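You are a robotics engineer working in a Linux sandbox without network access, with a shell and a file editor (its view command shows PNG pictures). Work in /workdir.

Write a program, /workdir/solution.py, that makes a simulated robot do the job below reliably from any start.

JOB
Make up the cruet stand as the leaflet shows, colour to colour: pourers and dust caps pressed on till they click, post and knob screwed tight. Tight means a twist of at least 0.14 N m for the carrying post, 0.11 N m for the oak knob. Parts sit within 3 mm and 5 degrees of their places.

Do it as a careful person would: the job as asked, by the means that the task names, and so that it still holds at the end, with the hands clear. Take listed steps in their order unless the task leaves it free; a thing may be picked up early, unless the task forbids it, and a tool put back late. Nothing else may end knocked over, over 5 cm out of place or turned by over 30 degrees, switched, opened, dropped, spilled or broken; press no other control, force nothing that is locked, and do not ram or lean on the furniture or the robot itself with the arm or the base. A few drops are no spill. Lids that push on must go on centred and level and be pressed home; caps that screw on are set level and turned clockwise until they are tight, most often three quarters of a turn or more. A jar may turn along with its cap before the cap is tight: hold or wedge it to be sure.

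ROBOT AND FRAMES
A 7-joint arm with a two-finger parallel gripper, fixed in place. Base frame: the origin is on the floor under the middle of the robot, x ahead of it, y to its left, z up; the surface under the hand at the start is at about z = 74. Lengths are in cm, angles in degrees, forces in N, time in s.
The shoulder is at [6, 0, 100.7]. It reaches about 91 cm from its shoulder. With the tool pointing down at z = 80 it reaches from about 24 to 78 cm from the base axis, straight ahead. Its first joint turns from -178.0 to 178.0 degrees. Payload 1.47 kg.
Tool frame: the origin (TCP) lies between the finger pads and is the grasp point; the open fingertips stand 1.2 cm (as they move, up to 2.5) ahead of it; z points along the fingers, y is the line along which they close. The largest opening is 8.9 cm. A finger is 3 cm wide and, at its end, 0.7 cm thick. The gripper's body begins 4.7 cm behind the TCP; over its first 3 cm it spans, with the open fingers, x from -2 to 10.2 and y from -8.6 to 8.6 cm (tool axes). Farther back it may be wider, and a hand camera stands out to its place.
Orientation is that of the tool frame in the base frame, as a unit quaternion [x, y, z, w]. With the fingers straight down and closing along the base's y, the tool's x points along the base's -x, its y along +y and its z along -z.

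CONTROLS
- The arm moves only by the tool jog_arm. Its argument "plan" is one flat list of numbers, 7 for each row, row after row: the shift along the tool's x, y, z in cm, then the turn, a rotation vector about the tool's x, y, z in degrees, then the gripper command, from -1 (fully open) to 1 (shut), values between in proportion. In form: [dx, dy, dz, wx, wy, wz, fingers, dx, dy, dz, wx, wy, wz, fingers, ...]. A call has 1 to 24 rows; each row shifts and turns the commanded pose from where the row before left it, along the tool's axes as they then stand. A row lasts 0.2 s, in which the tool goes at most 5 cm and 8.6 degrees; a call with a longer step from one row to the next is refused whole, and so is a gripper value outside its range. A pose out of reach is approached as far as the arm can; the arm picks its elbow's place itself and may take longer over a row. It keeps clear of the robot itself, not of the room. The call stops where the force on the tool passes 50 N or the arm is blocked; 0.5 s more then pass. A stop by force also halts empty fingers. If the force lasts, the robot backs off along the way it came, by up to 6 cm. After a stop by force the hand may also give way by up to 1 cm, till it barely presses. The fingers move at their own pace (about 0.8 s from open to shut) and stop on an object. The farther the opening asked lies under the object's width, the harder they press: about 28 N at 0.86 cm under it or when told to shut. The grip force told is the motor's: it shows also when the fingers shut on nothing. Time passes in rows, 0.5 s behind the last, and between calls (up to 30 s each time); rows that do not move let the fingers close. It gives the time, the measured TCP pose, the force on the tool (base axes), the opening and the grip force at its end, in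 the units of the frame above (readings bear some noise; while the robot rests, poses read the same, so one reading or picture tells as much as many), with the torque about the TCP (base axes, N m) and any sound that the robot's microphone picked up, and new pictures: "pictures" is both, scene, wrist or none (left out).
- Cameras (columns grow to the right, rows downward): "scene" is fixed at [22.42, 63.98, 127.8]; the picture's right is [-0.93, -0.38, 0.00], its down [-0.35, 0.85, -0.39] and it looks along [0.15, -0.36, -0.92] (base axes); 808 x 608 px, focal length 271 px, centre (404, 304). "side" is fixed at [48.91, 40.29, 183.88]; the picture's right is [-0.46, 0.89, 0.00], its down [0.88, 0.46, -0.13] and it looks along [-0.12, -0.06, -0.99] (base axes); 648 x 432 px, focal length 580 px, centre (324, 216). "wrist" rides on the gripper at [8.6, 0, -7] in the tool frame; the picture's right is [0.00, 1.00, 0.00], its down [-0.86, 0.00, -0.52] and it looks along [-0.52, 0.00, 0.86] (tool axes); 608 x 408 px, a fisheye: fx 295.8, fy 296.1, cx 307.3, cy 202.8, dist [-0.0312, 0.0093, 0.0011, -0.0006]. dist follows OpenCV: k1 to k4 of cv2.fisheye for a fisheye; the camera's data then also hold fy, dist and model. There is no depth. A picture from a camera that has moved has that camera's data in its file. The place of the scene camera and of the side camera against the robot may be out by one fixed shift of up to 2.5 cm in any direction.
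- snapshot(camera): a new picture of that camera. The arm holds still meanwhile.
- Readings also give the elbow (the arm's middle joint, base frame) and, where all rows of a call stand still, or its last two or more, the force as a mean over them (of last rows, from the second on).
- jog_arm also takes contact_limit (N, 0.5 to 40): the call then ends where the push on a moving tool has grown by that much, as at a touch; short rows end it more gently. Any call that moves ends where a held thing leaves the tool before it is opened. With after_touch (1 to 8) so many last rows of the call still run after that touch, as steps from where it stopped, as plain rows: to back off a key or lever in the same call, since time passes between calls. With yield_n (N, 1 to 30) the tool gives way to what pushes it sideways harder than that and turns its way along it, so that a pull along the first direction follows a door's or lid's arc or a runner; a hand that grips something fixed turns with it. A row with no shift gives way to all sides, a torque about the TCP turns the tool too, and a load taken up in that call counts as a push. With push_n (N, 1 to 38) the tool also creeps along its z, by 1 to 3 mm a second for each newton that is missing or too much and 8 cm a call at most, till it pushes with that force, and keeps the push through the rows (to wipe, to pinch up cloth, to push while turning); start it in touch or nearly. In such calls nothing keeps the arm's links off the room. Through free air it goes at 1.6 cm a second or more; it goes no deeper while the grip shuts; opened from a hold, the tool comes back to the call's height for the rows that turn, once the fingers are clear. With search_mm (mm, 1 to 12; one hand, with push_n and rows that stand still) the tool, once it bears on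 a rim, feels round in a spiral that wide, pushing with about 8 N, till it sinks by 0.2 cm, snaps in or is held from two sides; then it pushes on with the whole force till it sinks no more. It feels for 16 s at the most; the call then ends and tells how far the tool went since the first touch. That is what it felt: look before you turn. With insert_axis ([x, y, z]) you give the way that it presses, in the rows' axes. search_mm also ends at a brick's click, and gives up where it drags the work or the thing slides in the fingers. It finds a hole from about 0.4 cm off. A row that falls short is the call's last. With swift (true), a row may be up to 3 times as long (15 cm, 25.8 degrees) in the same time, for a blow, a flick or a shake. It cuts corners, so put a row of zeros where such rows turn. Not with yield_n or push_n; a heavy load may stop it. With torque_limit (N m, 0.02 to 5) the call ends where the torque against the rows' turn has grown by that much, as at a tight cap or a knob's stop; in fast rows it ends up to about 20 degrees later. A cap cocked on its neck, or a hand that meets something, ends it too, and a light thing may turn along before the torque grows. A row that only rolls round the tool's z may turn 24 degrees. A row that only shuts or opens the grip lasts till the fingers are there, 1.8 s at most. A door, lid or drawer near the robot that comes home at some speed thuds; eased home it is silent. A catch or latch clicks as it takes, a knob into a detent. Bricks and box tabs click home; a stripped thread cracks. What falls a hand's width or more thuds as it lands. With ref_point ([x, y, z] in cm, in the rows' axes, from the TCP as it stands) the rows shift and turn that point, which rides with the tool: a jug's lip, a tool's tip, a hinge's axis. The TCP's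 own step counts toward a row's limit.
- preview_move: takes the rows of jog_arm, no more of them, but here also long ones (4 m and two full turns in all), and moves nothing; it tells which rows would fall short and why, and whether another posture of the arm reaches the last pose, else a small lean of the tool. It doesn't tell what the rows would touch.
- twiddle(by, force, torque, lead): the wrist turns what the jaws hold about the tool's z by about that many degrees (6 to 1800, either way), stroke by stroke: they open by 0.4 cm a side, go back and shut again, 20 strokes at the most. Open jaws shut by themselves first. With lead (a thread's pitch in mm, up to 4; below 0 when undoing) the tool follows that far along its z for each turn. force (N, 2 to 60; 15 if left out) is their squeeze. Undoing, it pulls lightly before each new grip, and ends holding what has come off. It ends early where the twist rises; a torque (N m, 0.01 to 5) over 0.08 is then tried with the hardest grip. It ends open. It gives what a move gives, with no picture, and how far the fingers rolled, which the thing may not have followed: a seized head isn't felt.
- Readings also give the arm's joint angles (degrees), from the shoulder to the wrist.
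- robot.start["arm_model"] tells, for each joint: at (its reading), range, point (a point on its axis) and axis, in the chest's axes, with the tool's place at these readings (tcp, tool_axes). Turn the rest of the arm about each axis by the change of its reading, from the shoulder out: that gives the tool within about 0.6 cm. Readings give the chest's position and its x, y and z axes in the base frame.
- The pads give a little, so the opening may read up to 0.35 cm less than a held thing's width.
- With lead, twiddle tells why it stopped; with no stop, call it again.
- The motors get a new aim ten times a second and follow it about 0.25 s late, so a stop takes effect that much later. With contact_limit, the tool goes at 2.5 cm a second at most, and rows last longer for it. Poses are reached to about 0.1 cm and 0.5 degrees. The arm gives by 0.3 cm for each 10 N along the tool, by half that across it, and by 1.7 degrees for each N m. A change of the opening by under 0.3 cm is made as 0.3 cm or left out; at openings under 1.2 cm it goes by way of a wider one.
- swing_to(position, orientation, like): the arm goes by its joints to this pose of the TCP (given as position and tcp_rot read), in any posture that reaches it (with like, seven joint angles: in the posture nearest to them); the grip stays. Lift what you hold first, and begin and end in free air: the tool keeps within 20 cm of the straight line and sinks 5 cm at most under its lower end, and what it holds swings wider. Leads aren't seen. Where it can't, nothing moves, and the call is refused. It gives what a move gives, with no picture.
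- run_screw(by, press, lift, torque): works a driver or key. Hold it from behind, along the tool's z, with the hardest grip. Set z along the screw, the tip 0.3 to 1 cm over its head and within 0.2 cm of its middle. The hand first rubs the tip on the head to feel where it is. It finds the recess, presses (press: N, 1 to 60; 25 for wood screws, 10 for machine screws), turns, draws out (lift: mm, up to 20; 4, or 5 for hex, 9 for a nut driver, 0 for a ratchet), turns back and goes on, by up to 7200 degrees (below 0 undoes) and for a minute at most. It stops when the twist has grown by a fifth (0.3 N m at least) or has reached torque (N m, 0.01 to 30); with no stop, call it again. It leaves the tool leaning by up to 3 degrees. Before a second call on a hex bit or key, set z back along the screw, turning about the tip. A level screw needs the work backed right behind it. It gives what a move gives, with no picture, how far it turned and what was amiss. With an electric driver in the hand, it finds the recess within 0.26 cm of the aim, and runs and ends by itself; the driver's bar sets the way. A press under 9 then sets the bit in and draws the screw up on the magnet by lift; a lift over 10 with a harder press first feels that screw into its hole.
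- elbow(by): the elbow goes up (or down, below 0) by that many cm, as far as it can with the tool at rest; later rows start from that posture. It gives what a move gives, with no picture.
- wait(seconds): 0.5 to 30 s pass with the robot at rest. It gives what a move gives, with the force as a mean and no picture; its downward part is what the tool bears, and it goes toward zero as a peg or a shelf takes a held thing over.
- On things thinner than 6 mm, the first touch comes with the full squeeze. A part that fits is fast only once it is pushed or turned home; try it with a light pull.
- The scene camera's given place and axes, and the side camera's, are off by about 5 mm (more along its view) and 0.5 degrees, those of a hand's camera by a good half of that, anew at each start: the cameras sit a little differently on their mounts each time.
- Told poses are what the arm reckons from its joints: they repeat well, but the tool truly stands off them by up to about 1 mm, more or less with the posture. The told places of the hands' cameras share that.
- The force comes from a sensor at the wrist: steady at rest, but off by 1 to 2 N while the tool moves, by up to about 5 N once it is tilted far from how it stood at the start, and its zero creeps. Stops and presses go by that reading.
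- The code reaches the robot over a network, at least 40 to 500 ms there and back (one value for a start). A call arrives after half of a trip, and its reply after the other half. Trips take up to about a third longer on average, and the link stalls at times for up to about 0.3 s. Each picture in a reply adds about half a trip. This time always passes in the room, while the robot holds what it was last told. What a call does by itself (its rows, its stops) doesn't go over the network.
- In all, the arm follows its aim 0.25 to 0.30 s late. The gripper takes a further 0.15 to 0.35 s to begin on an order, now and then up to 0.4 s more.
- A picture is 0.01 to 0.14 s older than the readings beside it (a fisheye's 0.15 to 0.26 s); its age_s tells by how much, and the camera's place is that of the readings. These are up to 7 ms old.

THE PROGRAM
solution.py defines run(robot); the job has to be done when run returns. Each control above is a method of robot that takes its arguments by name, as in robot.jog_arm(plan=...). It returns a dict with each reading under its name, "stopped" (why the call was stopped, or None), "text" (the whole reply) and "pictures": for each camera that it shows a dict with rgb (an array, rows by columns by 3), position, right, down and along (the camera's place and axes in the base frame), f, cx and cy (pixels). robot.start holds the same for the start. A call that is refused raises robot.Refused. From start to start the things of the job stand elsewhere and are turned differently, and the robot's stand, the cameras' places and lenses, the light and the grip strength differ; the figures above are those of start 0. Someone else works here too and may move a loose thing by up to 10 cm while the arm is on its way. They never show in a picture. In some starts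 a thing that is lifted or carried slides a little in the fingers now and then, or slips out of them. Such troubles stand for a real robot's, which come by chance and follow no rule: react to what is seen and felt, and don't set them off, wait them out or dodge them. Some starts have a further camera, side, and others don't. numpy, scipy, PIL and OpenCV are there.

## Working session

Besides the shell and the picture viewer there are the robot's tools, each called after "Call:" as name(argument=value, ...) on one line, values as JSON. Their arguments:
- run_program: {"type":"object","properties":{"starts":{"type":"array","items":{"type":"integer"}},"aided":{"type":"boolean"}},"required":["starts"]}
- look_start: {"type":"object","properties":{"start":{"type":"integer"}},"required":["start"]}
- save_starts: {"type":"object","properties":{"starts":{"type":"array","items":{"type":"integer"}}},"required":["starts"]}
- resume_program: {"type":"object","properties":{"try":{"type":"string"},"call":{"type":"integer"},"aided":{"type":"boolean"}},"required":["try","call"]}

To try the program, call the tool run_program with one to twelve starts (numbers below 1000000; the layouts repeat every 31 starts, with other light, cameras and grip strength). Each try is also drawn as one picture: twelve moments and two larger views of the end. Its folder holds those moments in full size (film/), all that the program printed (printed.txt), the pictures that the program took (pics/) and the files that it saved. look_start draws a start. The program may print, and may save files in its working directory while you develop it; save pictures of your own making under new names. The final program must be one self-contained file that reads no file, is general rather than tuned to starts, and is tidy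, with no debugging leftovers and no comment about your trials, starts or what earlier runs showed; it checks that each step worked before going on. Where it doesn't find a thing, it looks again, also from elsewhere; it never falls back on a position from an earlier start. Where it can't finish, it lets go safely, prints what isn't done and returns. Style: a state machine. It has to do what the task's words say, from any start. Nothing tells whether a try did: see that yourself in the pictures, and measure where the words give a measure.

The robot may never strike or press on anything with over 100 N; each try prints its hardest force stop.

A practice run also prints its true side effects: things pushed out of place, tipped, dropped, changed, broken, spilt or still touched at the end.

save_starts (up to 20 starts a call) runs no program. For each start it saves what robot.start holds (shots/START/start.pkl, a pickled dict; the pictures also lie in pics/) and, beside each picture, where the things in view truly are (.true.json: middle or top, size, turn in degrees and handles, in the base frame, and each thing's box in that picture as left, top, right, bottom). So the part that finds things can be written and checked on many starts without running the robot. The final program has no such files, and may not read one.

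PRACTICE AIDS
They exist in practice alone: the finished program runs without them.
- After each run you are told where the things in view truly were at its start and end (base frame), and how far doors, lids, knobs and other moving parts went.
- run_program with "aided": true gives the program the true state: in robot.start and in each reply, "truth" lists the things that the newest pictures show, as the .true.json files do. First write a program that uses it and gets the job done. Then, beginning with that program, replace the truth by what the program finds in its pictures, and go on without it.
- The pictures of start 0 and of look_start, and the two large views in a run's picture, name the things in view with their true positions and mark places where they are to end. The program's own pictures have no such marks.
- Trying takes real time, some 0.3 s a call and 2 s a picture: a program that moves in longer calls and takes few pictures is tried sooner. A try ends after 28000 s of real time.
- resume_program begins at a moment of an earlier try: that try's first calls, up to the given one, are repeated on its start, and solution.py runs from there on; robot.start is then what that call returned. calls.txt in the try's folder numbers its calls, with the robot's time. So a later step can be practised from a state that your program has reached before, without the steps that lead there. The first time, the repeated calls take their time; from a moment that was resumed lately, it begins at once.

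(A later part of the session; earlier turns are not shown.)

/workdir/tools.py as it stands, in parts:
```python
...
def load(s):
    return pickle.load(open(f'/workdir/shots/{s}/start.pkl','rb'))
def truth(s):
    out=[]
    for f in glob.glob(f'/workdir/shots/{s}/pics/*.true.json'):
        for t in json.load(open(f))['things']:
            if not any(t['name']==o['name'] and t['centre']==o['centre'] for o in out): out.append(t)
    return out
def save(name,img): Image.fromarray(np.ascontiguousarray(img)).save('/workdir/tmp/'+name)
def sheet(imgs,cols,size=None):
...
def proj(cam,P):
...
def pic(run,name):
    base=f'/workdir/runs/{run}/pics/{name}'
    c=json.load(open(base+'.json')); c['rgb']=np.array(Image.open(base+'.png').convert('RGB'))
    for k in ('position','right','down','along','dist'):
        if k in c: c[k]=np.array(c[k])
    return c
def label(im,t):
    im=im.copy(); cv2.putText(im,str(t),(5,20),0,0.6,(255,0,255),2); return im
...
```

Call:
run_program(starts=[1,2,4,5,6,7], aided=true)

```text
start 1: the program ran to its end; ended at 92 s after 56 calls; force stops 0; side effects: none; picture: runs/007_start1/film.png
truly, at the start (base frame, cm): marble cruet base middle [6.2, 57.8, 76.1], turned 87.0 degrees; olive oil cruet middle [-16.9, 52.8, 80.9], turned 179.0 degrees; cork drip collar middle [49.3, 33.6, 74.5], turned 36.0 degrees; sunflower oil cruet middle [-7.6, 38.6, 80.9], turned 157.0 degrees; cork drip collar middle [27.1, 48.6, 74.5], turned -180.0 degrees; wine vinegar cruet middle [0.5, 40.4, 80.9], turned -19.0 degrees; cork drip collar middle [36.9, 29.1, 74.5], turned -13.0 degrees; rice vinegar cruet middle [24.2, 41.9, 80.9], turned 161.0 degrees; cork drip collar middle [41.8, 49.6, 74.5], turned 171.0 degrees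; carrying post middle [46.6, 58.4, 84.7], turned -90.0 degrees; green pourer middle [32.3, 58.3, 79.0], turned 0.0 degrees; green dust cap middle [21.4, 62.3, 74.9], turned -20.0 degrees; yellow pourer middle [41.3, 58.3, 79.0], turned 0.0 degrees; yellow dust cap middle [39.3, 71.1, 74.9], turned -95.0 degrees; red pourer middle [27.8, 58.2, 79.0], turned 0.0 degrees; red dust cap middle [54.5, 59.0, 74.9], turned 165.0 degrees
truly, at the end (base frame, cm): marble cruet base middle [6.2, 57.8, 76.1], turned 87.0 degrees; olive oil cruet middle [-16.9, 52.8, 80.9], turned 179.0 degrees; cork drip collar middle [49.3, 33.6, 74.5], turned 36.0 degrees; sunflower oil cruet middle [-7.6, 38.6, 80.9], turned 157.0 degrees; cork drip collar middle [27.1, 48.6, 74.5], turned -180.0 degrees; wine vinegar cruet middle [0.5, 40.4, 80.9], turned -19.0 degrees; cork drip collar middle [36.9, 29.1, 74.5], turned -13.0 degrees; rice vinegar cruet middle [24.2, 41.9, 80.9], turned 161.0 degrees; cork drip collar middle [41.8, 49.6, 74.5], turned 171.0 degrees; carrying post middle [46.6, 58.4, 84.7], turned -90.0 degrees; green pourer middle [32.3, 58.3, 79.0], turned 0.0 degrees; green dust cap middle [21.4, 62.3, 74.9], turned -20.0 degrees; yellow pourer middle [41.3, 58.3, 79.0], turned 0.0 degrees; yellow dust cap middle [39.3, 71.1, 74.9], turned -95.0 degrees; red pourer middle [27.8, 58.2, 79.0], turned 0.0 degrees; red dust cap middle [54.5, 59.0, 74.9], turned 165.0 degrees
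elbow [82.0, -14.3, 6.5, 106.6, 1.6, 87.7, -1.5] 6.1
fingers 1 0.0 22.6 [0.0, 0.0, 0.1] [18.53 55.65 88.19]
marble cruet base 37.0 ([-0.3, -12.5, 14.2], 0, 0.0, None) ([-0.4, -12.5, 24.2], 0, 0.0, None) ([-0.4, -12.5, 37.2], 0, 0.0, None) ([11.5, -12.5, 37.2], 0, 0.0, None) ([-0.4, -12.7, 37.1], 0, 0.0, None) ([11.5, -12.4, 37.2], 0, 0.0, None) ([-0.3, -12.5, 37.1], 0, 0.0, None) ([-0.3, -12.5, 14.1], 0, 0.0, None)
fingers -0.013513513513513375 4.56 0.2 [0.2, -0.4, -0.1] [18.51 55.63 90.22]
  end (array([0., 0., 0.]), 0)
fingers 1 3.99 27.6 [0.0, -0.5, -0.2] [49.31 33.49 76.71]
cork drip collar 59.4 ([0.1, -0.0, 2.1], 0, 3.99, None) = = = = = = =
STOP stopped in row 9: the force on the tool changed by as much as was asked; the commanded pos
fingers -0.23873873873873852 5.49 0.1 [-0.1, 0.0, 0.0] [49.28 33.54 76.63]
  end (array([0., 0., 0.]), 0)
fingers 1 0.0 21.5 [0.1, -0.3, -0.1] [ 6.25 57.81 88.17]
marble cruet base 87.2 ([-0.0, -0.1, 14.0], 0, 0.0, None) ([-0.0, -0.0, 24.0], 0, 0.0, None) ([-0.2, -0.1, 37.0], 0, 0.0, None) ([11.8, -0.1, 37.0], 0, 0.0, None) ([-0.1, -0.1, 37.2], 0, 0.0, None) ([11.9, -0.0, 37.0], 0, 0.0, None) ([-0.1, -0.0, 37.1], 0, 0.0, None) ([-0.1, -0.0, 14.1], 0, 0.0, None)
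fingers -0.013513513513513375 4.47 0.0 [-0.4, -0.6, -0.4] [ 6.24 57.92 90.24]
  end (array([0., 0., 0.]), 0)

start 2: the program ran to its end; ended at 120 s after 74 calls; force stops 0; side effects: none; picture: runs/007_start2/film.png
truly, at the start (base frame, cm): marble cruet base middle [12.3, 57.7, 76.1], turned -2.0 degrees; olive oil cruet middle [-16.2, 43.9, 80.9], turned -164.0 degrees; cork drip collar middle [36.2, 71.2, 74.5], turned 93.0 degrees; sunflower oil cruet middle [-5.1, 41.1, 80.9], turned 86.0 degrees; cork drip collar middle [33.3, 42.3, 74.5], turned -130.0 degrees; wine vinegar cruet middle [-10.9, 57.4, 80.9], turned 149.0 degrees; cork drip collar middle [43.7, 46.2, 74.5], turned 81.0 degrees; rice vinegar cruet middle [-3.6, 52.4, 80.9], turned 90.0 degrees; cork drip collar middle [41.5, 54.0, 74.5], turned 20.0 degrees; carrying post middle [45.3, 62.6, 84.7], turned -88.0 degrees; green pourer middle [31.0, 62.2, 79.0], turned 2.0 degrees; green dust cap middle [22.7, 43.6, 74.9], turned 111.0 degrees; yellow pourer middle [40.0, 62.5, 79.0], turned 2.0 degrees; yellow dust cap middle [32.3, 35.9, 74.9], turned 164.0 degrees; red pourer middle [26.5, 62.1, 79.0], turned 2.0 degrees; red dust cap middle [53.2, 60.4, 74.9], turned 119.0 degrees
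truly, at the end (base frame, cm): marble cruet base middle [12.3, 57.7, 76.1], turned -2.0 degrees; olive oil cruet middle [-16.2, 43.9, 80.9], turned -164.0 degrees; cork drip collar middle [36.2, 71.2, 74.5], turned 93.0 degrees; sunflower oil cruet middle [-5.1, 41.1, 80.9], turned 86.0 degrees; cork drip collar middle [33.2, 42.3, 74.5], turned -131.0 degrees; wine vinegar cruet middle [-10.9, 57.4, 80.9], turned 149.0 degrees; cork drip collar middle [43.7, 46.2, 74.5], turned 81.0 degrees; rice vinegar cruet middle [-3.6, 52.4, 80.9], turned 90.0 degrees; cork drip collar middle [41.5, 54.0, 74.5], turned 20.0 degrees; carrying post middle [45.3, 62.6, 84.7], turned -88.0 degrees; green pourer middle [31.0, 62.2, 79.0], turned 2.0 degrees; green dust cap middle [22.7, 43.6, 74.9], turned 111.0 degrees; yellow pourer middle [40.0, 62.5, 79.0], turned 2.0 degrees; yellow dust cap middle [32.4, 35.8, 74.9], turned 163.0 degrees; red pourer middle [26.5, 62.1, 79.0], turned 2.0 degrees; red dust cap middle [53.2, 60.4, 74.9], turned 119.0 degrees
elbow [52.9, -16.0, 25.7, 106.5, 6.8, 88.2, -6.1] 9.6
fingers 1 0.0 22.6 [-0.2, 0.0, 0.0] [20.02 55.72 88.25]
marble cruet base 39.7 ([0.2, -7.9, 14.2], 0, 0.0, None) ([0.2, -8.0, 24.2], 0, 0.0, None) ([0.1, -8.1, 37.1], 0, 0.0, None) ([12.1, -7.9, 37.1], 0, 0.0, None) ([0.2, -8.1, 37.2], 0, 0.0, None) ([12.1, -7.8, 37.1], 0, 0.0, None) ([0.2, -8.1, 37.1], 0, 0.0, None) ([0.3, -8.1, 14.1], 0, 0.0, None)
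fingers -0.013513513513513375 4.55 0.1 [-0.3, -0.3, 0.0] [20.03 55.65 90.25]
  end (array([0., 0., 0.]), 0)
fingers 1 3.96 27.5 [-0.2, -0.3, -0.2] [33.24 42.3  76.56]
cork drip collar 64.4 ([-0.0, 0.0, 2.0], 0, 3.96, None) = = = = = = =
STOP stopped in row 9: the force on the tool changed by as much as was asked; the commanded pos
fingers -0.23873873873873852 5.44 0.1 [0.0, -0.2, 0.3] [33.24 42.38 76.56]
  end (array([-0.1,  0. ,  0. ]), 0)
fingers 1 0.0 21.7 [0.2, -0.3, -0.2] [12.35 57.65 88.19]
marble cruet base 88.8 ([0.0, -0.0, 14.1], 0, 0.0, None) ([-0.0, 0.1, 24.1], 0, 0.0, None) ([-0.1, -0.0, 37.1], 0, 0.0, None) ([11.9, -0.0, 37.1], 0, 0.0, None) ([0.1, 0.1, 37.0], 0, 0.0, None) ([11.9, 0.2, 37.0], 0, 0.0, None) ([-0.0, 0.2, 37.0], 0, 0.0, None) ([-0.0, 0.1, 14.1], 0, 0.0, None)
fingers -0.013513513513513375 4.45 0.1 [0.1, -0.6, 0.0] [12.34 57.72 90.19]
  end (array([0., 0., 0.]), 0)
fingers 1 1.44 28.0 [-0.2, -0.7, 0.3] [32.33 35.88 77.2 ]
yellow dust cap 112.7 ([0.0, -0.1, 2.3], 1, 1.44, None) = = = = = = =
STOP stopped in row 9: the force on the tool changed by as much as was asked; the commanded pos
fingers 0.21171171171171177 3.44 0.0 [-0.3, -0.2, -0.3] [32.37 35.87 77.19]
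  end (array([ 0.1, -0.1,  0. ]), 0)

start 4: the program ran to its end; ended at 147 s after 74 calls; force stops 0; side effects: none; picture: runs/007_start4/film.png
truly, at the start (base frame, cm): marble cruet base middle [34.8, 40.7, 76.1], turned -134.0 degrees; olive oil cruet middle [8.2, 55.4, 80.9], turned 37.0 degrees; cork drip collar middle [36.9, 23.2, 74.5], turned -52.0 degrees; sunflower oil cruet middle [12.7, 42.2, 80.9], turned 54.0 degrees; cork drip collar middle [43.7, 9.1, 74.5], turned -57.0 degrees; wine vinegar cruet middle [23.5, 59.4, 80.9], turned 101.0 degrees; cork drip collar middle [53.4, 6.8, 74.5], turned 55.0 degrees; rice vinegar cruet middle [18.6, 48.3, 80.9], turned 158.0 degrees; cork drip collar middle [58.3, 23.1, 74.5], turned -141.0 degrees; carrying post middle [70.6, 25.9, 84.7], turned -126.0 degrees; green pourer middle [59.0, 34.3, 79.0], turned -36.0 degrees; green dust cap middle [44.1, 24.0, 74.9], turned 96.0 degrees; yellow pourer middle [66.3, 29.0, 79.0], turned -36.0 degrees; yellow dust cap middle [78.3, 23.3, 74.9], turned -145.0 degrees; red pourer middle [55.3, 36.9, 79.0], turned -36.0 degrees; red dust cap middle [21.3, 31.6, 74.9], turned 11.0 degrees
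truly, at the end (base frame, cm): marble cruet base middle [34.8, 40.7, 76.1], turned -134.0 degrees; olive oil cruet middle [8.2, 55.4, 80.9], turned 37.0 degrees; cork drip collar middle [36.9, 23.2, 74.5], turned -52.0 degrees; sunflower oil cruet middle [12.7, 42.2, 80.9], turned 54.0 degrees; cork drip collar middle [43.7, 9.1, 74.5], turned -57.0 degrees; wine vinegar cruet middle [23.5, 59.4, 80.9], turned 101.0 degrees; cork drip collar middle [53.4, 6.8, 74.5], turned 55.0 degrees; rice vinegar cruet middle [18.6, 48.3, 80.9], turned 158.0 degrees; cork drip collar middle [58.3, 23.1, 74.5], turned -141.0 degrees; carrying post middle [70.6, 25.9, 84.7], turned -126.0 degrees; green pourer middle [59.0, 34.3, 79.0], turned -36.0 degrees; green dust cap middle [44.2, 24.0, 74.9], turned 97.0 degrees; yellow pourer middle [66.3, 29.0, 79.0], turned -36.0 degrees; yellow dust cap middle [78.3, 23.3, 74.9], turned -145.0 degrees; red pourer middle [55.3, 36.9, 79.0], turned -36.0 degrees; red dust cap middle [21.3, 31.6, 74.9], turned 11.0 degrees
elbow [66.6, -14.6, -9.9, 106.9, -2.6, 87.5, 2.2] 11.2
fingers 1 0.0 15.8 [-0.2, 0.1, -0.3] [34.72 40.64 88.2 ]
marble cruet base 48.3 ([0.1, 0.1, 14.1], 0, 0.0, None) ([-0.0, -0.1, 24.0], 0, 0.0, None) ([-0.1, -0.1, 37.1], 0, 0.0, None) ([11.9, -0.2, 37.1], 0, 0.0, None) ([0.0, -0.1, 36.9], 0, 0.0, None) ([11.8, -0.1, 37.1], 0, 0.0, None) ([-0.1, -0.0, 37.2], 0, 0.0, None) ([-0.0, -0.0, 14.2], 0, 0.0, None)
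fingers -0.013513513513513375 4.48 0.0 [-0.2, 0.2, 0.1] [34.79 40.67 90.18]
  end (array([0., 0., 0.]), 0)
fingers 1 3.88 20.6 [-0.3, 0.3, -0.1] [53.42  6.76 76.62]
cork drip collar 79.1 ([-0.1, -0.0, 2.0], 0, 3.88, None) = = = = = = =
STOP stopped in row 9: the force on the tool changed by as much as was asked; the commanded pos
fingers -0.23873873873873852 5.53 0.0 [-0.3, 0.2, 0.0] [53.47  6.82 76.62]
  end (array([0., 0., 0.]), 0)
fingers 1 0.0 15.1 [-0.8, 0.3, 0.0] [34.63 40.56 88.21]
marble cruet base 111.0 ([0.2, 0.1, 14.1], 0, 0.0, None) ([0.2, 0.0, 24.1], 0, 0.0, None) ([0.1, 0.0, 37.2], 0, 0.0, None) ([12.1, 0.0, 37.2], 0, 0.0, None) ([0.2, 0.0, 37.2], 0, 0.0, None) ([12.1, 0.1, 37.1], 0, 0.0, None) ([0.1, 0.1, 37.1], 0, 0.0, None) ([0.2, 0.1, 14.2], 0, 0.0, None)
fingers -0.013513513513513375 4.51 0.1 [-0.5, 0.2, -0.2] [34.61 40.61 90.28]
  end (array([0., 0., 0.]), 0)
fingers 1 1.47 21.2 [-0.5, 0.3, 0.0] [44.14 23.95 77.01]
green dust cap 139.1 ([-0.0, 0.0, 2.1], 0, 1.47, None) = = = = = = =
STOP stopped in row 9: the force on the tool changed by as much as was asked; the commanded pos
fingers 0.21171171171171177 3.46 0.1 [-0.8, 0.3, -0.1] [44.2  24.04 76.97]
  end (array([0.1, 0. , 0. ]), 0)

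start 5: the program ran to its end; ended at 122 s after 73 calls; force stops 0; side effects: none; picture: runs/007_start5/film.png
truly, at the start (base frame, cm): marble cruet base middle [1.8, 49.6, 76.1], turned -171.0 degrees; olive oil cruet middle [-16.9, 55.7, 80.9], turned -25.0 degrees; cork drip collar middle [19.7, 37.8, 74.5], turned 94.0 degrees; sunflower oil cruet middle [-5.1, 33.0, 80.9], turned 5.0 degrees; cork drip collar middle [12.9, 31.0, 74.5], turned 143.0 degrees; wine vinegar cruet middle [-26.0, 48.7, 80.9], turned -152.0 degrees; cork drip collar middle [41.8, 35.1, 74.5], turned -155.0 degrees; rice vinegar cruet middle [3.1, 29.8, 80.9], turned -85.0 degrees; cork drip collar middle [54.4, 49.6, 74.5], turned 96.0 degrees; carrying post middle [35.9, 46.1, 84.7], turned -113.0 degrees; green pourer middle [22.8, 51.8, 79.0], turned -23.0 degrees; green dust cap middle [32.8, 61.1, 74.9], turned -143.0 degrees; yellow pourer middle [31.1, 48.2, 79.0], turned -23.0 degrees; yellow dust cap middle [34.3, 32.1, 74.9], turned -135.0 degrees; red pourer middle [18.7, 53.6, 79.0], turned -23.0 degrees; red dust cap middle [42.8, 42.5, 74.9], turned -179.0 degrees
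truly, at the end (base frame, cm): marble cruet base middle [1.8, 49.6, 76.1], turned -171.0 degrees; olive oil cruet middle [-16.9, 55.7, 80.9], turned -25.0 degrees; cork drip collar middle [19.7, 37.8, 74.5], turned 94.0 degrees; sunflower oil cruet middle [-5.1, 33.0, 80.9], turned 5.0 degrees; cork drip collar middle [12.9, 31.0, 74.5], turned 143.0 degrees; wine vinegar cruet middle [-26.0, 48.7, 80.9], turned -152.0 degrees; cork drip collar middle [41.8, 35.1, 74.5], turned -155.0 degrees; rice vinegar cruet middle [3.1, 29.8, 80.9], turned -85.0 degrees; cork drip collar middle [54.4, 49.6, 74.5], turned 96.0 degrees; carrying post middle [35.9, 46.1, 84.7], turned -113.0 degrees; green pourer middle [22.8, 51.8, 79.0], turned -23.0 degrees; green dust cap middle [32.8, 61.1, 74.9], turned -143.0 degrees; yellow pourer middle [31.1, 48.2, 79.0], turned -23.0 degrees; yellow dust cap middle [34.4, 32.1, 74.9], turned -135.0 degrees; red pourer middle [18.7, 53.6, 79.0], turned -23.0 degrees; red dust cap middle [42.8, 42.5, 74.9], turned -179.0 degrees
elbow [50.9, -18.5, 35.5, 106.5, 10.8, 88.7, -10.2] 8.1
fingers 1 0.0 22.7 [-0.7, 0.3, 0.0] [16.28 47.87 88.24]
marble cruet base 43.0 ([-1.0, -14.5, 14.2], 0, 0.0, None) ([-1.0, -14.5, 24.2], 0, 0.0, None) ([-1.0, -14.6, 37.1], 0, 0.0, None) ([11.0, -14.6, 37.1], 0, 0.0, None) ([-1.0, -14.6, 37.2], 0, 0.0, None) ([10.9, -14.6, 37.2], 0, 0.0, None) ([-1.0, -14.6, 37.2], 0, 0.0, None) ([-1.0, -14.5, 14.1], 0, 0.0, None)
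fingers -0.013513513513513375 4.45 0.0 [-0.3, 0.4, 0.1] [16.29 47.86 90.21]
  end (array([0., 0., 0.]), 0)
fingers 1 3.94 27.3 [-0.1, 0.2, 0.4] [19.73 37.85 76.55]
cork drip collar 65.7 ([-0.1, -0.0, 2.0], 0, 3.94, None) = = = = = ([-0.0, -0.1, 2.1], 0, 3.94, None) =
STOP stopped in row 9: the force on the tool changed by as much as was asked; the commanded pos
fingers -0.23873873873873852 5.47 0.1 [-0.4, -0.1, 0.0] [19.71 37.87 76.53]
  end (array([0., 0., 0.]), 0)
fingers 1 0.0 20.7 [-0.4, 0.1, 0.0] [ 1.85 49.62 88.14]
marble cruet base 91.6 ([0.0, -0.0, 14.1], 0, 0.0, None) ([-0.0, -0.0, 24.1], 0, 0.0, None) ([-0.1, -0.0, 37.0], 0, 0.0, None) ([12.0, -0.0, 37.1], 0, 0.0, None) ([0.0, -0.0, 37.1], 0, 0.0, None) ([12.0, 0.0, 37.1], 0, 0.0, None) ([-0.1, -0.2, 37.1], 0, 0.0, None) ([-0.0, -0.1, 14.1], 0, 0.0, None)
fingers -0.013513513513513375 4.49 0.1 [-0.4, 0.4, 0.3] [ 1.76 49.69 90.2 ]
  end (array([0., 0., 0.]), 0)
fingers 1 1.5 27.7 [-0.4, 0.3, 0.1] [34.32 31.93 77.16]
yellow dust cap 114.5 ([0.0, -0.1, 2.3], 0, 1.5, None) = = = = = = =
STOP stopped in row 9: the force on the tool changed by as much as was asked; the commanded pos
fingers 0.21171171171171177 3.54 0.0 [0.0, 0.6, 0.1] [34.35 31.97 77.14]
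  end (array([0.1, 0. , 0. ]), 0)

start 6: the program ran to its end; ended at 149 s after 74 calls; force stops 0; side effects: none; picture: runs/007_start6/film.png
truly, at the start (base frame, cm): marble cruet base middle [4.0, 44.7, 76.1], turned -81.0 degrees; olive oil cruet middle [-35.2, 55.5, 80.9], turned -106.0 degrees; cork drip collar middle [26.1, 29.5, 74.5], turned -179.0 degrees; sunflower oil cruet middle [-14.8, 59.6, 80.9], turned -13.0 degrees; cork drip collar middle [33.2, 36.4, 74.5], turned -112.0 degrees; wine vinegar cruet middle [-11.1, 41.8, 80.9], turned 51.0 degrees; cork drip collar middle [52.6, 57.6, 74.5], turned 126.0 degrees; rice vinegar cruet middle [-15.5, 29.2, 80.9], turned 47.0 degrees; cork drip collar middle [42.6, 43.7, 74.5], turned -122.0 degrees; carrying post middle [44.6, 56.6, 84.7], turned -92.0 degrees; green pourer middle [30.3, 57.1, 79.0], turned -2.0 degrees; green dust cap middle [50.0, 32.8, 74.9], turned 84.0 degrees; yellow pourer middle [39.3, 56.8, 79.0], turned -2.0 degrees; yellow dust cap middle [3.3, 31.8, 74.9], turned -62.0 degrees; red pourer middle [25.8, 57.3, 79.0], turned -2.0 degrees; red dust cap middle [22.2, 34.0, 74.9], turned 92.0 degrees
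truly, at the end (base frame, cm): marble cruet base middle [4.0, 44.7, 76.1], turned -81.0 degrees; olive oil cruet middle [-35.2, 55.5, 80.9], turned -106.0 degrees; cork drip collar middle [26.1, 29.5, 74.5], turned -179.0 degrees; sunflower oil cruet middle [-14.8, 59.6, 80.9], turned -13.0 degrees; cork drip collar middle [33.2, 36.5, 74.5], turned -112.0 degrees; wine vinegar cruet middle [-11.1, 41.8, 80.9], turned 51.0 degrees; cork drip collar middle [52.6, 57.6, 74.5], turned 126.0 degrees; rice vinegar cruet middle [-15.5, 29.2, 80.9], turned 47.0 degrees; cork drip collar middle [42.6, 43.7, 74.5], turned -122.0 degrees; carrying post middle [44.6, 56.6, 84.7], turned -92.0 degrees; green pourer middle [30.3, 57.1, 79.0], turned -2.0 degrees; green dust cap middle [49.9, 32.9, 74.9], turned 84.0 degrees; yellow pourer middle [39.3, 56.8, 79.0], turned -2.0 degrees; yellow dust cap middle [3.3, 31.8, 74.9], turned -62.0 degrees; red pourer middle [25.8, 57.3, 79.0], turned -2.0 degrees; red dust cap middle [22.2, 34.0, 74.9], turned 92.0 degrees
elbow [67.4, -15.5, 21.0, 106.6, 5.4, 88.0, -5.0] 12.0
fingers 1 0.0 22.7 [-0.2, 0.1, -0.2] [15.   43.02 88.21]
marble cruet base 50.3 ([-0.3, -11.2, 14.1], 0, 0.0, None) ([-0.4, -11.2, 24.1], 0, 0.0, None) ([-0.4, -11.2, 37.0], 0, 0.0, None) ([11.6, -11.2, 37.1], 0, 0.0, None) ([-0.3, -11.2, 37.1], 0, 0.0, None) ([11.5, -11.2, 37.1], 0, 0.0, None) ([-0.4, -11.2, 37.1], 0, 0.0, None) ([-0.3, -11.2, 14.0], 0, 0.0, None)
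fingers -0.013513513513513375 4.46 0.1 [-0.7, 0.1, -0.1] [15.01 43.05 90.23]
  end (array([0., 0., 0.]), 0)
fingers 1 3.85 27.4 [-0.3, 0.0, 0.0] [33.14 36.37 76.47]
cork drip collar 78.7 ([0.0, 0.0, 1.9], 0, 3.85, None) = = = = = = =
STOP stopped in row 9: the force on the tool changed by as much as was asked; the commanded pos
fingers -0.23873873873873852 5.47 0.1 [-0.7, 0.5, 0.3] [33.16 36.49 76.47]
  end (array([0. , 0.1, 0. ]), 0)
fingers 1 0.0 20.7 [-0.1, 0.1, 0.2] [ 3.99 44.56 88.15]
marble cruet base 111.3 ([0.1, 0.1, 14.0], 0, 0.0, None) ([-0.1, 0.1, 24.0], 0, 0.0, None) ([-0.1, 0.1, 37.0], 0, 0.0, None) ([12.0, -0.1, 37.0], 0, 0.0, None) ([0.2, -0.1, 37.0], 0, 0.0, None) ([12.1, -0.1, 37.1], 0, 0.0, None) ([0.1, -0.1, 37.0], 0, 0.0, None) ([0.1, 0.0, 14.0], 0, 0.0, None)
fingers -0.013513513513513375 4.46 0.1 [-0.3, 0.0, -0.3] [ 3.95 44.61 90.06]
  end (array([0., 0., 0.]), 0)
fingers 1 1.48 27.4 [-0.6, 0.3, 0.1] [49.99 32.91 77.04]
green dust cap 140.8 ([-0.1, -0.0, 2.1], 0, 1.48, None) = = = = = ([-0.1, -0.0, 2.2], 1, 1.48, None) =
STOP stopped in row 9: the force on the tool changed by as much as was asked; the commanded pos
fingers 0.21171171171171177 3.53 0.1 [0.0, 0.1, 0.3] [50.   32.96 77.04]
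  end (array([-0.1,  0.1,  0. ]), 0)

start 7: the program ran to its end; ended at 128 s after 74 calls; force stops 0; side effects: none; picture: runs/007_start7/film.png
truly, at the start (base frame, cm): marble cruet base middle [54.3, 12.8, 76.1], turned -5.0 degrees; olive oil cruet middle [39.5, 28.7, 80.9], turned 76.0 degrees; cork drip collar middle [45.4, -24.0, 74.5], turned -39.0 degrees; sunflower oil cruet middle [55.9, -5.4, 80.9], turned -178.0 degrees; cork drip collar middle [32.1, -27.6, 74.5], turned 105.0 degrees; wine vinegar cruet middle [35.1, 9.3, 80.9], turned 113.0 degrees; cork drip collar middle [42.5, -7.4, 74.5], turned -6.0 degrees; rice vinegar cruet middle [59.8, 32.3, 80.9], turned 168.0 degrees; cork drip collar middle [46.5, -38.0, 74.5], turned 121.0 degrees; carrying post middle [64.9, -39.3, 84.7], turned -167.0 degrees; green pourer middle [61.5, -25.4, 79.0], turned -77.0 degrees; green dust cap middle [40.8, -34.4, 74.9], turned -32.0 degrees; yellow pourer middle [63.6, -34.1, 79.0], turned -77.0 degrees; yellow dust cap middle [32.7, -42.6, 74.9], turned 43.0 degrees; red pourer middle [60.5, -21.0, 79.0], turned -77.0 degrees; red dust cap middle [29.0, -45.9, 74.9], turned -20.0 degrees
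truly, at the end (base frame, cm): marble cruet base middle [54.3, 12.8, 76.1], turned -5.0 degrees; olive oil cruet middle [39.5, 28.7, 80.9], turned 76.0 degrees; cork drip collar middle [45.4, -24.0, 74.5], turned -39.0 degrees; sunflower oil cruet middle [55.9, -5.4, 80.9], turned -178.0 degrees; cork drip collar middle [32.1, -27.7, 74.5], turned 105.0 degrees; wine vinegar cruet middle [35.1, 9.3, 80.9], turned 113.0 degrees; cork drip collar middle [42.5, -7.4, 74.5], turned -6.0 degrees; rice vinegar cruet middle [59.8, 32.3, 80.9], turned 168.0 degrees; cork drip collar middle [46.5, -38.0, 74.5], turned 121.0 degrees; carrying post middle [64.9, -39.3, 84.7], turned -167.0 degrees; green pourer middle [61.5, -25.4, 79.0], turned -77.0 degrees; green dust cap middle [40.8, -34.4, 74.9], turned -32.0 degrees; yellow pourer middle [63.6, -34.1, 79.0], turned -77.0 degrees; yellow dust cap middle [32.7, -42.6, 74.9], turned 43.0 degrees; red pourer middle [60.5, -21.0, 79.0], turned -77.0 degrees; red dust cap middle [29.2, -45.9, 74.9], turned -20.0 degrees
elbow [0.7, -14.7, 12.0, 106.8, 2.8, 87.6, -2.7] 10.1
fingers 1 0.0 20.2 [-0.4, 0.3, 0.1] [54.21 12.78 88.18]
marble cruet base 40.1 ([0.0, 0.0, 14.0], 0, 0.0, None) ([0.0, 0.0, 24.1], 0, 0.0, None) ([-0.1, 0.0, 37.0], 0, 0.0, None) ([11.9, 0.0, 37.1], 0, 0.0, None) ([0.0, 0.1, 37.0], 0, 0.0, None) ([11.9, -0.0, 37.1], 0, 0.0, None) ([0.0, 0.1, 37.2], 0, 0.0, None) ([-0.1, 0.0, 14.1], 0, 0.0, None)
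fingers -0.013513513513513375 4.55 0.0 [-0.2, 0.5, -0.3] [54.32 12.81 90.24]
  end (array([0., 0., 0.]), 0)
fingers 1 4.0 28.2 [-0.2, 0.3, 0.0] [ 31.94 -27.61  76.74]
cork drip collar 66.5 ([0.2, -0.0, 2.2], 0, 4.0, None) = = = = = = =
STOP stopped in row 9: the force on the tool changed by as much as was asked; the commanded pos
fingers -0.23873873873873852 5.48 0.0 [-0.4, 0.4, 0.1] [ 31.97 -27.6   76.73]
  end (array([ 0. , -0.1,  0. ]), 0)
fingers 1 0.0 22.0 [0.3, 0.3, 0.0] [54.37 12.76 88.22]
marble cruet base 94.7 ([-0.1, -0.1, 14.1], 0, 0.0, None) ([-0.0, -0.1, 24.0], 0, 0.0, None) ([-0.1, -0.2, 37.0], 0, 0.0, None) ([12.0, -0.3, 37.1], 0, 0.0, None) ([0.0, -0.2, 37.1], 0, 0.0, None) ([11.8, -0.2, 37.1], 0, 0.0, None) ([0.0, -0.3, 37.2], 0, 0.0, None) ([-0.1, -0.2, 14.3], 0, 0.0, None)
fingers -0.013513513513513375 4.52 0.0 [-0.5, 0.3, 0.2] [54.45 12.7  90.21]
  end (array([0., 0., 0.]), 0)
fingers 1 1.48 28.0 [-0.1, 0.0, -0.1] [ 29.13 -45.9   77.03]
red dust cap 121.0 ([-0.1, -0.0, 2.1], 0, 1.48, None) = = = = = = =
STOP stopped in row 9: the force on the tool changed by as much as was asked; the commanded pos
fingers 0.21171171171171177 3.51 0.1 [-0.2, 0.2, -0.1] [ 29.21 -45.88  77.  ]
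  end (array([0.2, 0. , 0. ]), 0)
```

```bash
cd /workdir; python3 -c "
from tools import *
import os
ims=[]
for s in (1,4,7):
    r=f'007_start{s}'
    names=sorted(n[:-4] for n in os.listdir(f'runs/{r}/pics') if n.endswith('wrist.png'))[1:6]
    ims+=[label(pic(r,n)['rgb'],n) for n in (names[1],names[0],names[4])]
save('a.png',sheet(ims,3))
"
```

```text
(no output)
```

View /workdir/tmp/a.png

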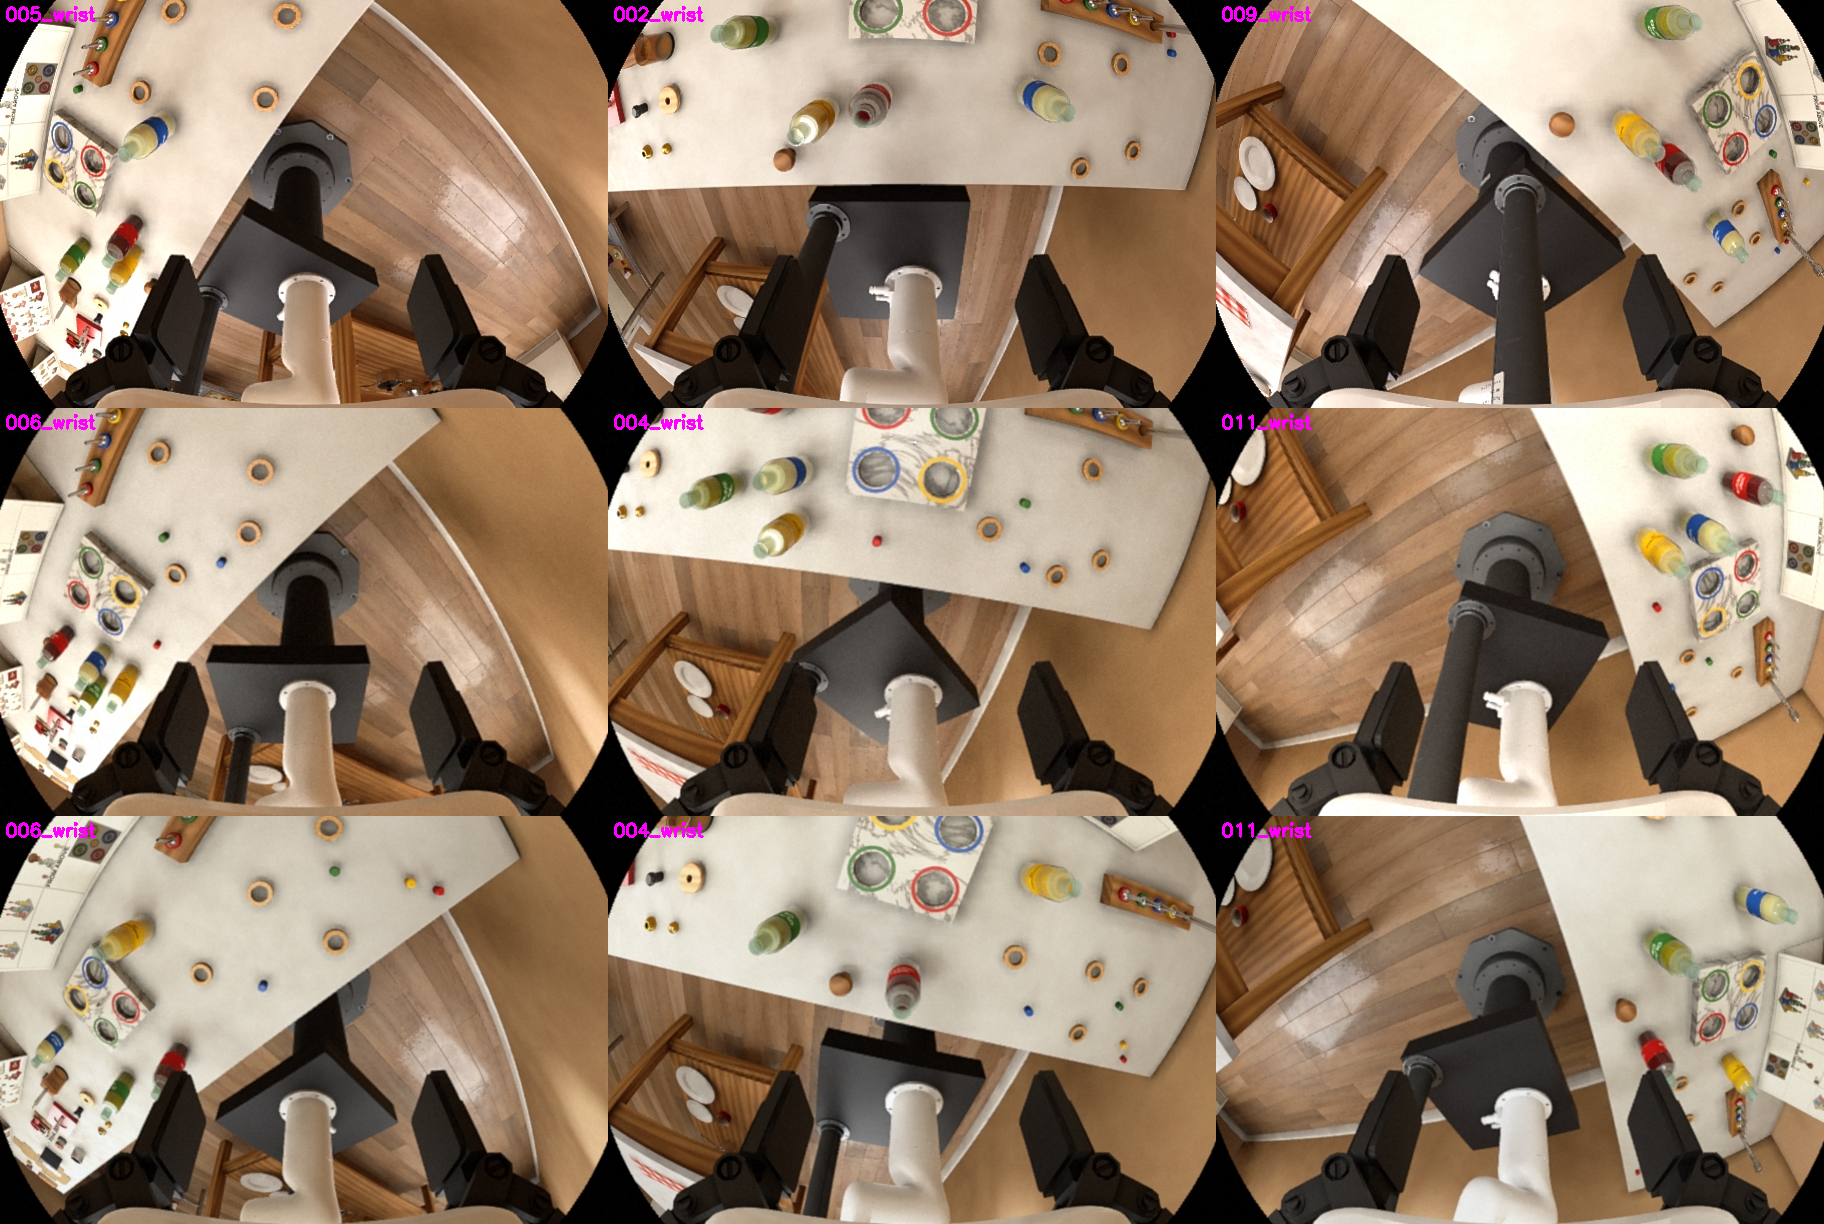

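```bash
cd /workdir; cat > stats.py <<'E'
from tools import *
import collections
def wb(rgb):
    f=rgb[::4,::4].reshape(-1,3).astype(np.float32)
    mx,mn=f.max(1),f.min(1)
    ok=(mx>90)&(mx<252)&(mx-mn<0.27*mx)
    ok&=mx>=np.percentile(mx[ok],30)
    w=np.median(f[ok],0)
    return rgb.astype(np.float32)/w,w
S=collections.defaultdict(list);W=[]
for s in range(31):
    c=load(s)['pictures']['wrist']; T=truth(s)
    im,w=wb(c['rgb']); W.append(w); hsv=cv2.cvtColor(im,cv2.COLOR_RGB2HSV)
    def samp(k,P):
        q=proj(c,np.atleast_2d(P)); ok=(q[:,0]>40)&(q[:,0]<568)&(q[:,1]>3)&(q[:,1]<250)
        if ok.mean()>0.8:
            v=hsv[np.round(q[ok,1]).astype(int),np.round(q[ok,0]).astype(int)]; v[:,0]=(v[:,0]+60)%360-60
            v=v[np.argsort(-v[:,1])][:max(1,len(v)//3)]
            S[k].append(np.median(v,0))
    a=np.linspace(0,6.28,40); ring=np.stack([np.cos(a),np.sin(a),0*a],1)
    for t in T:
        p=np.array(t['centre']); n=t['name']; d=c['position']-p; d[2]=0; dd=np.linalg.norm(d); d/=dd
        if 'cap' in n: samp(n,np.vstack([p+ring*.4,p+ring*.7]))
        if 'collar' in n: samp(n,p+ring*1.6+[0,0,.6])
        if 'pourer' in n: samp(n,p+ring*1.15+[0,0,-1.2])
        if n.endswith('cruet') and dd>10:
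            for z,k in ((79.5,'label'),(83,'liquid')): samp(n+k,[[*(p+2.4*d)[:2],z+e] for e in np.linspace(-.8,.8,9)])
        if 'base' in n:
            th=np.radians(t['yaw']); M=np.array([[np.cos(th),-np.sin(th)],[np.sin(th),np.cos(th)]])
            for k,v in dict(blue=(1,-1),red=(-1,-1),yellow=(1,1),green=(-1,1)).items():
                samp(k+' ring',np.array([*(p[:2]+M@v*4.7),76.8])+ring*3.12)
        if 'green pourer' in n: samp('rack',p+ring*2.0+[0,0,-2])
for k in sorted(S):
    v=np.array(S[k]); print(f'{k:28s}',len(v),*[np.round(np.percentile(v[:,i],[3,50,97]),2 if i else 0) for i in range(3)])
W=np.array(W); print(np.percentile(W/W[:,1:2],[0,50,100],axis=0).round(2),W[:,1].min(),W[:,1].max())
E
python3 stats.py
```

```text
blue ring                    19 [222. 223. 225.] [0.37 0.56 0.67] [0.72 0.81 0.97]
cork drip collar             78 [31. 32. 33.] [0.35 0.48 0.59] [0.56 0.95 1.07]
green dust cap               19 [101. 105. 111.] [0.44 0.58 0.71] [0.3  0.42 0.63]
green pourer                 18 [34. 77. 95.] [0.5  0.66 0.85] [0.25 0.38 0.53]
green ring                   14 [ 96. 103. 110.] [0.28 0.42 0.49] [0.53 0.61 0.69]
olive oil cruetlabel         4 [106. 108. 108.] [0.56 0.62 0.64] [0.48 0.52 0.62]
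olive oil cruetliquid        3 [56. 57. 57.] [0.53 0.84 0.91] [0.56 0.61 0.62]
rack                         18 [28. 30. 31.] [0.57 0.64 0.7 ] [0.49 0.62 0.7 ]
red dust cap                 20 [2. 3. 5.] [0.74 0.85 0.92] [0.52 0.81 0.99]
red pourer                   19 [ 4.  5. 13.] [0.74 0.88 1.  ] [0.48 0.6  0.8 ]
red ring                     13 [3. 4. 5.] [0.52 0.72 0.82] [0.81 0.87 0.96]
rice vinegar cruetlabel      5 [221. 221. 224.] [0.55 0.71 0.76] [0.42 0.63 0.74]
rice vinegar cruetliquid     5 [ 50.  55. 205.] [0.32 0.38 0.69] [0.46 0.85 0.95]
sunflower oil cruetlabel     5 [42. 43. 57.] [0.86 0.97 0.99] [0.83 0.88 1.07]
sunflower oil cruetliquid    5 [40. 42. 47.] [0.71 0.9  0.95] [0.72 0.78 1.01]
wine vinegar cruetlabel      7 [2. 3. 4.] [0.87 0.91 0.93] [0.6  0.72 0.93]
wine vinegar cruetliquid     6 [2. 5. 9.] [0.48 0.63 0.9 ] [0.29 0.38 0.52]
yellow dust cap              12 [42. 46. 48.] [0.73 0.9  0.95] [0.65 1.08 1.19]
yellow pourer                15 [33. 40. 44.] [0.73 0.84 1.  ] [0.56 0.68 0.8 ]
yellow ring                  18 [45. 48. 53.] [0.44 0.69 0.8 ] [1.04 1.14 1.2 ]
[[0.98 1.   0.85]
 [1.08 1.   0.91]
 [1.17 1.   0.96]] 162.0 214.0
```

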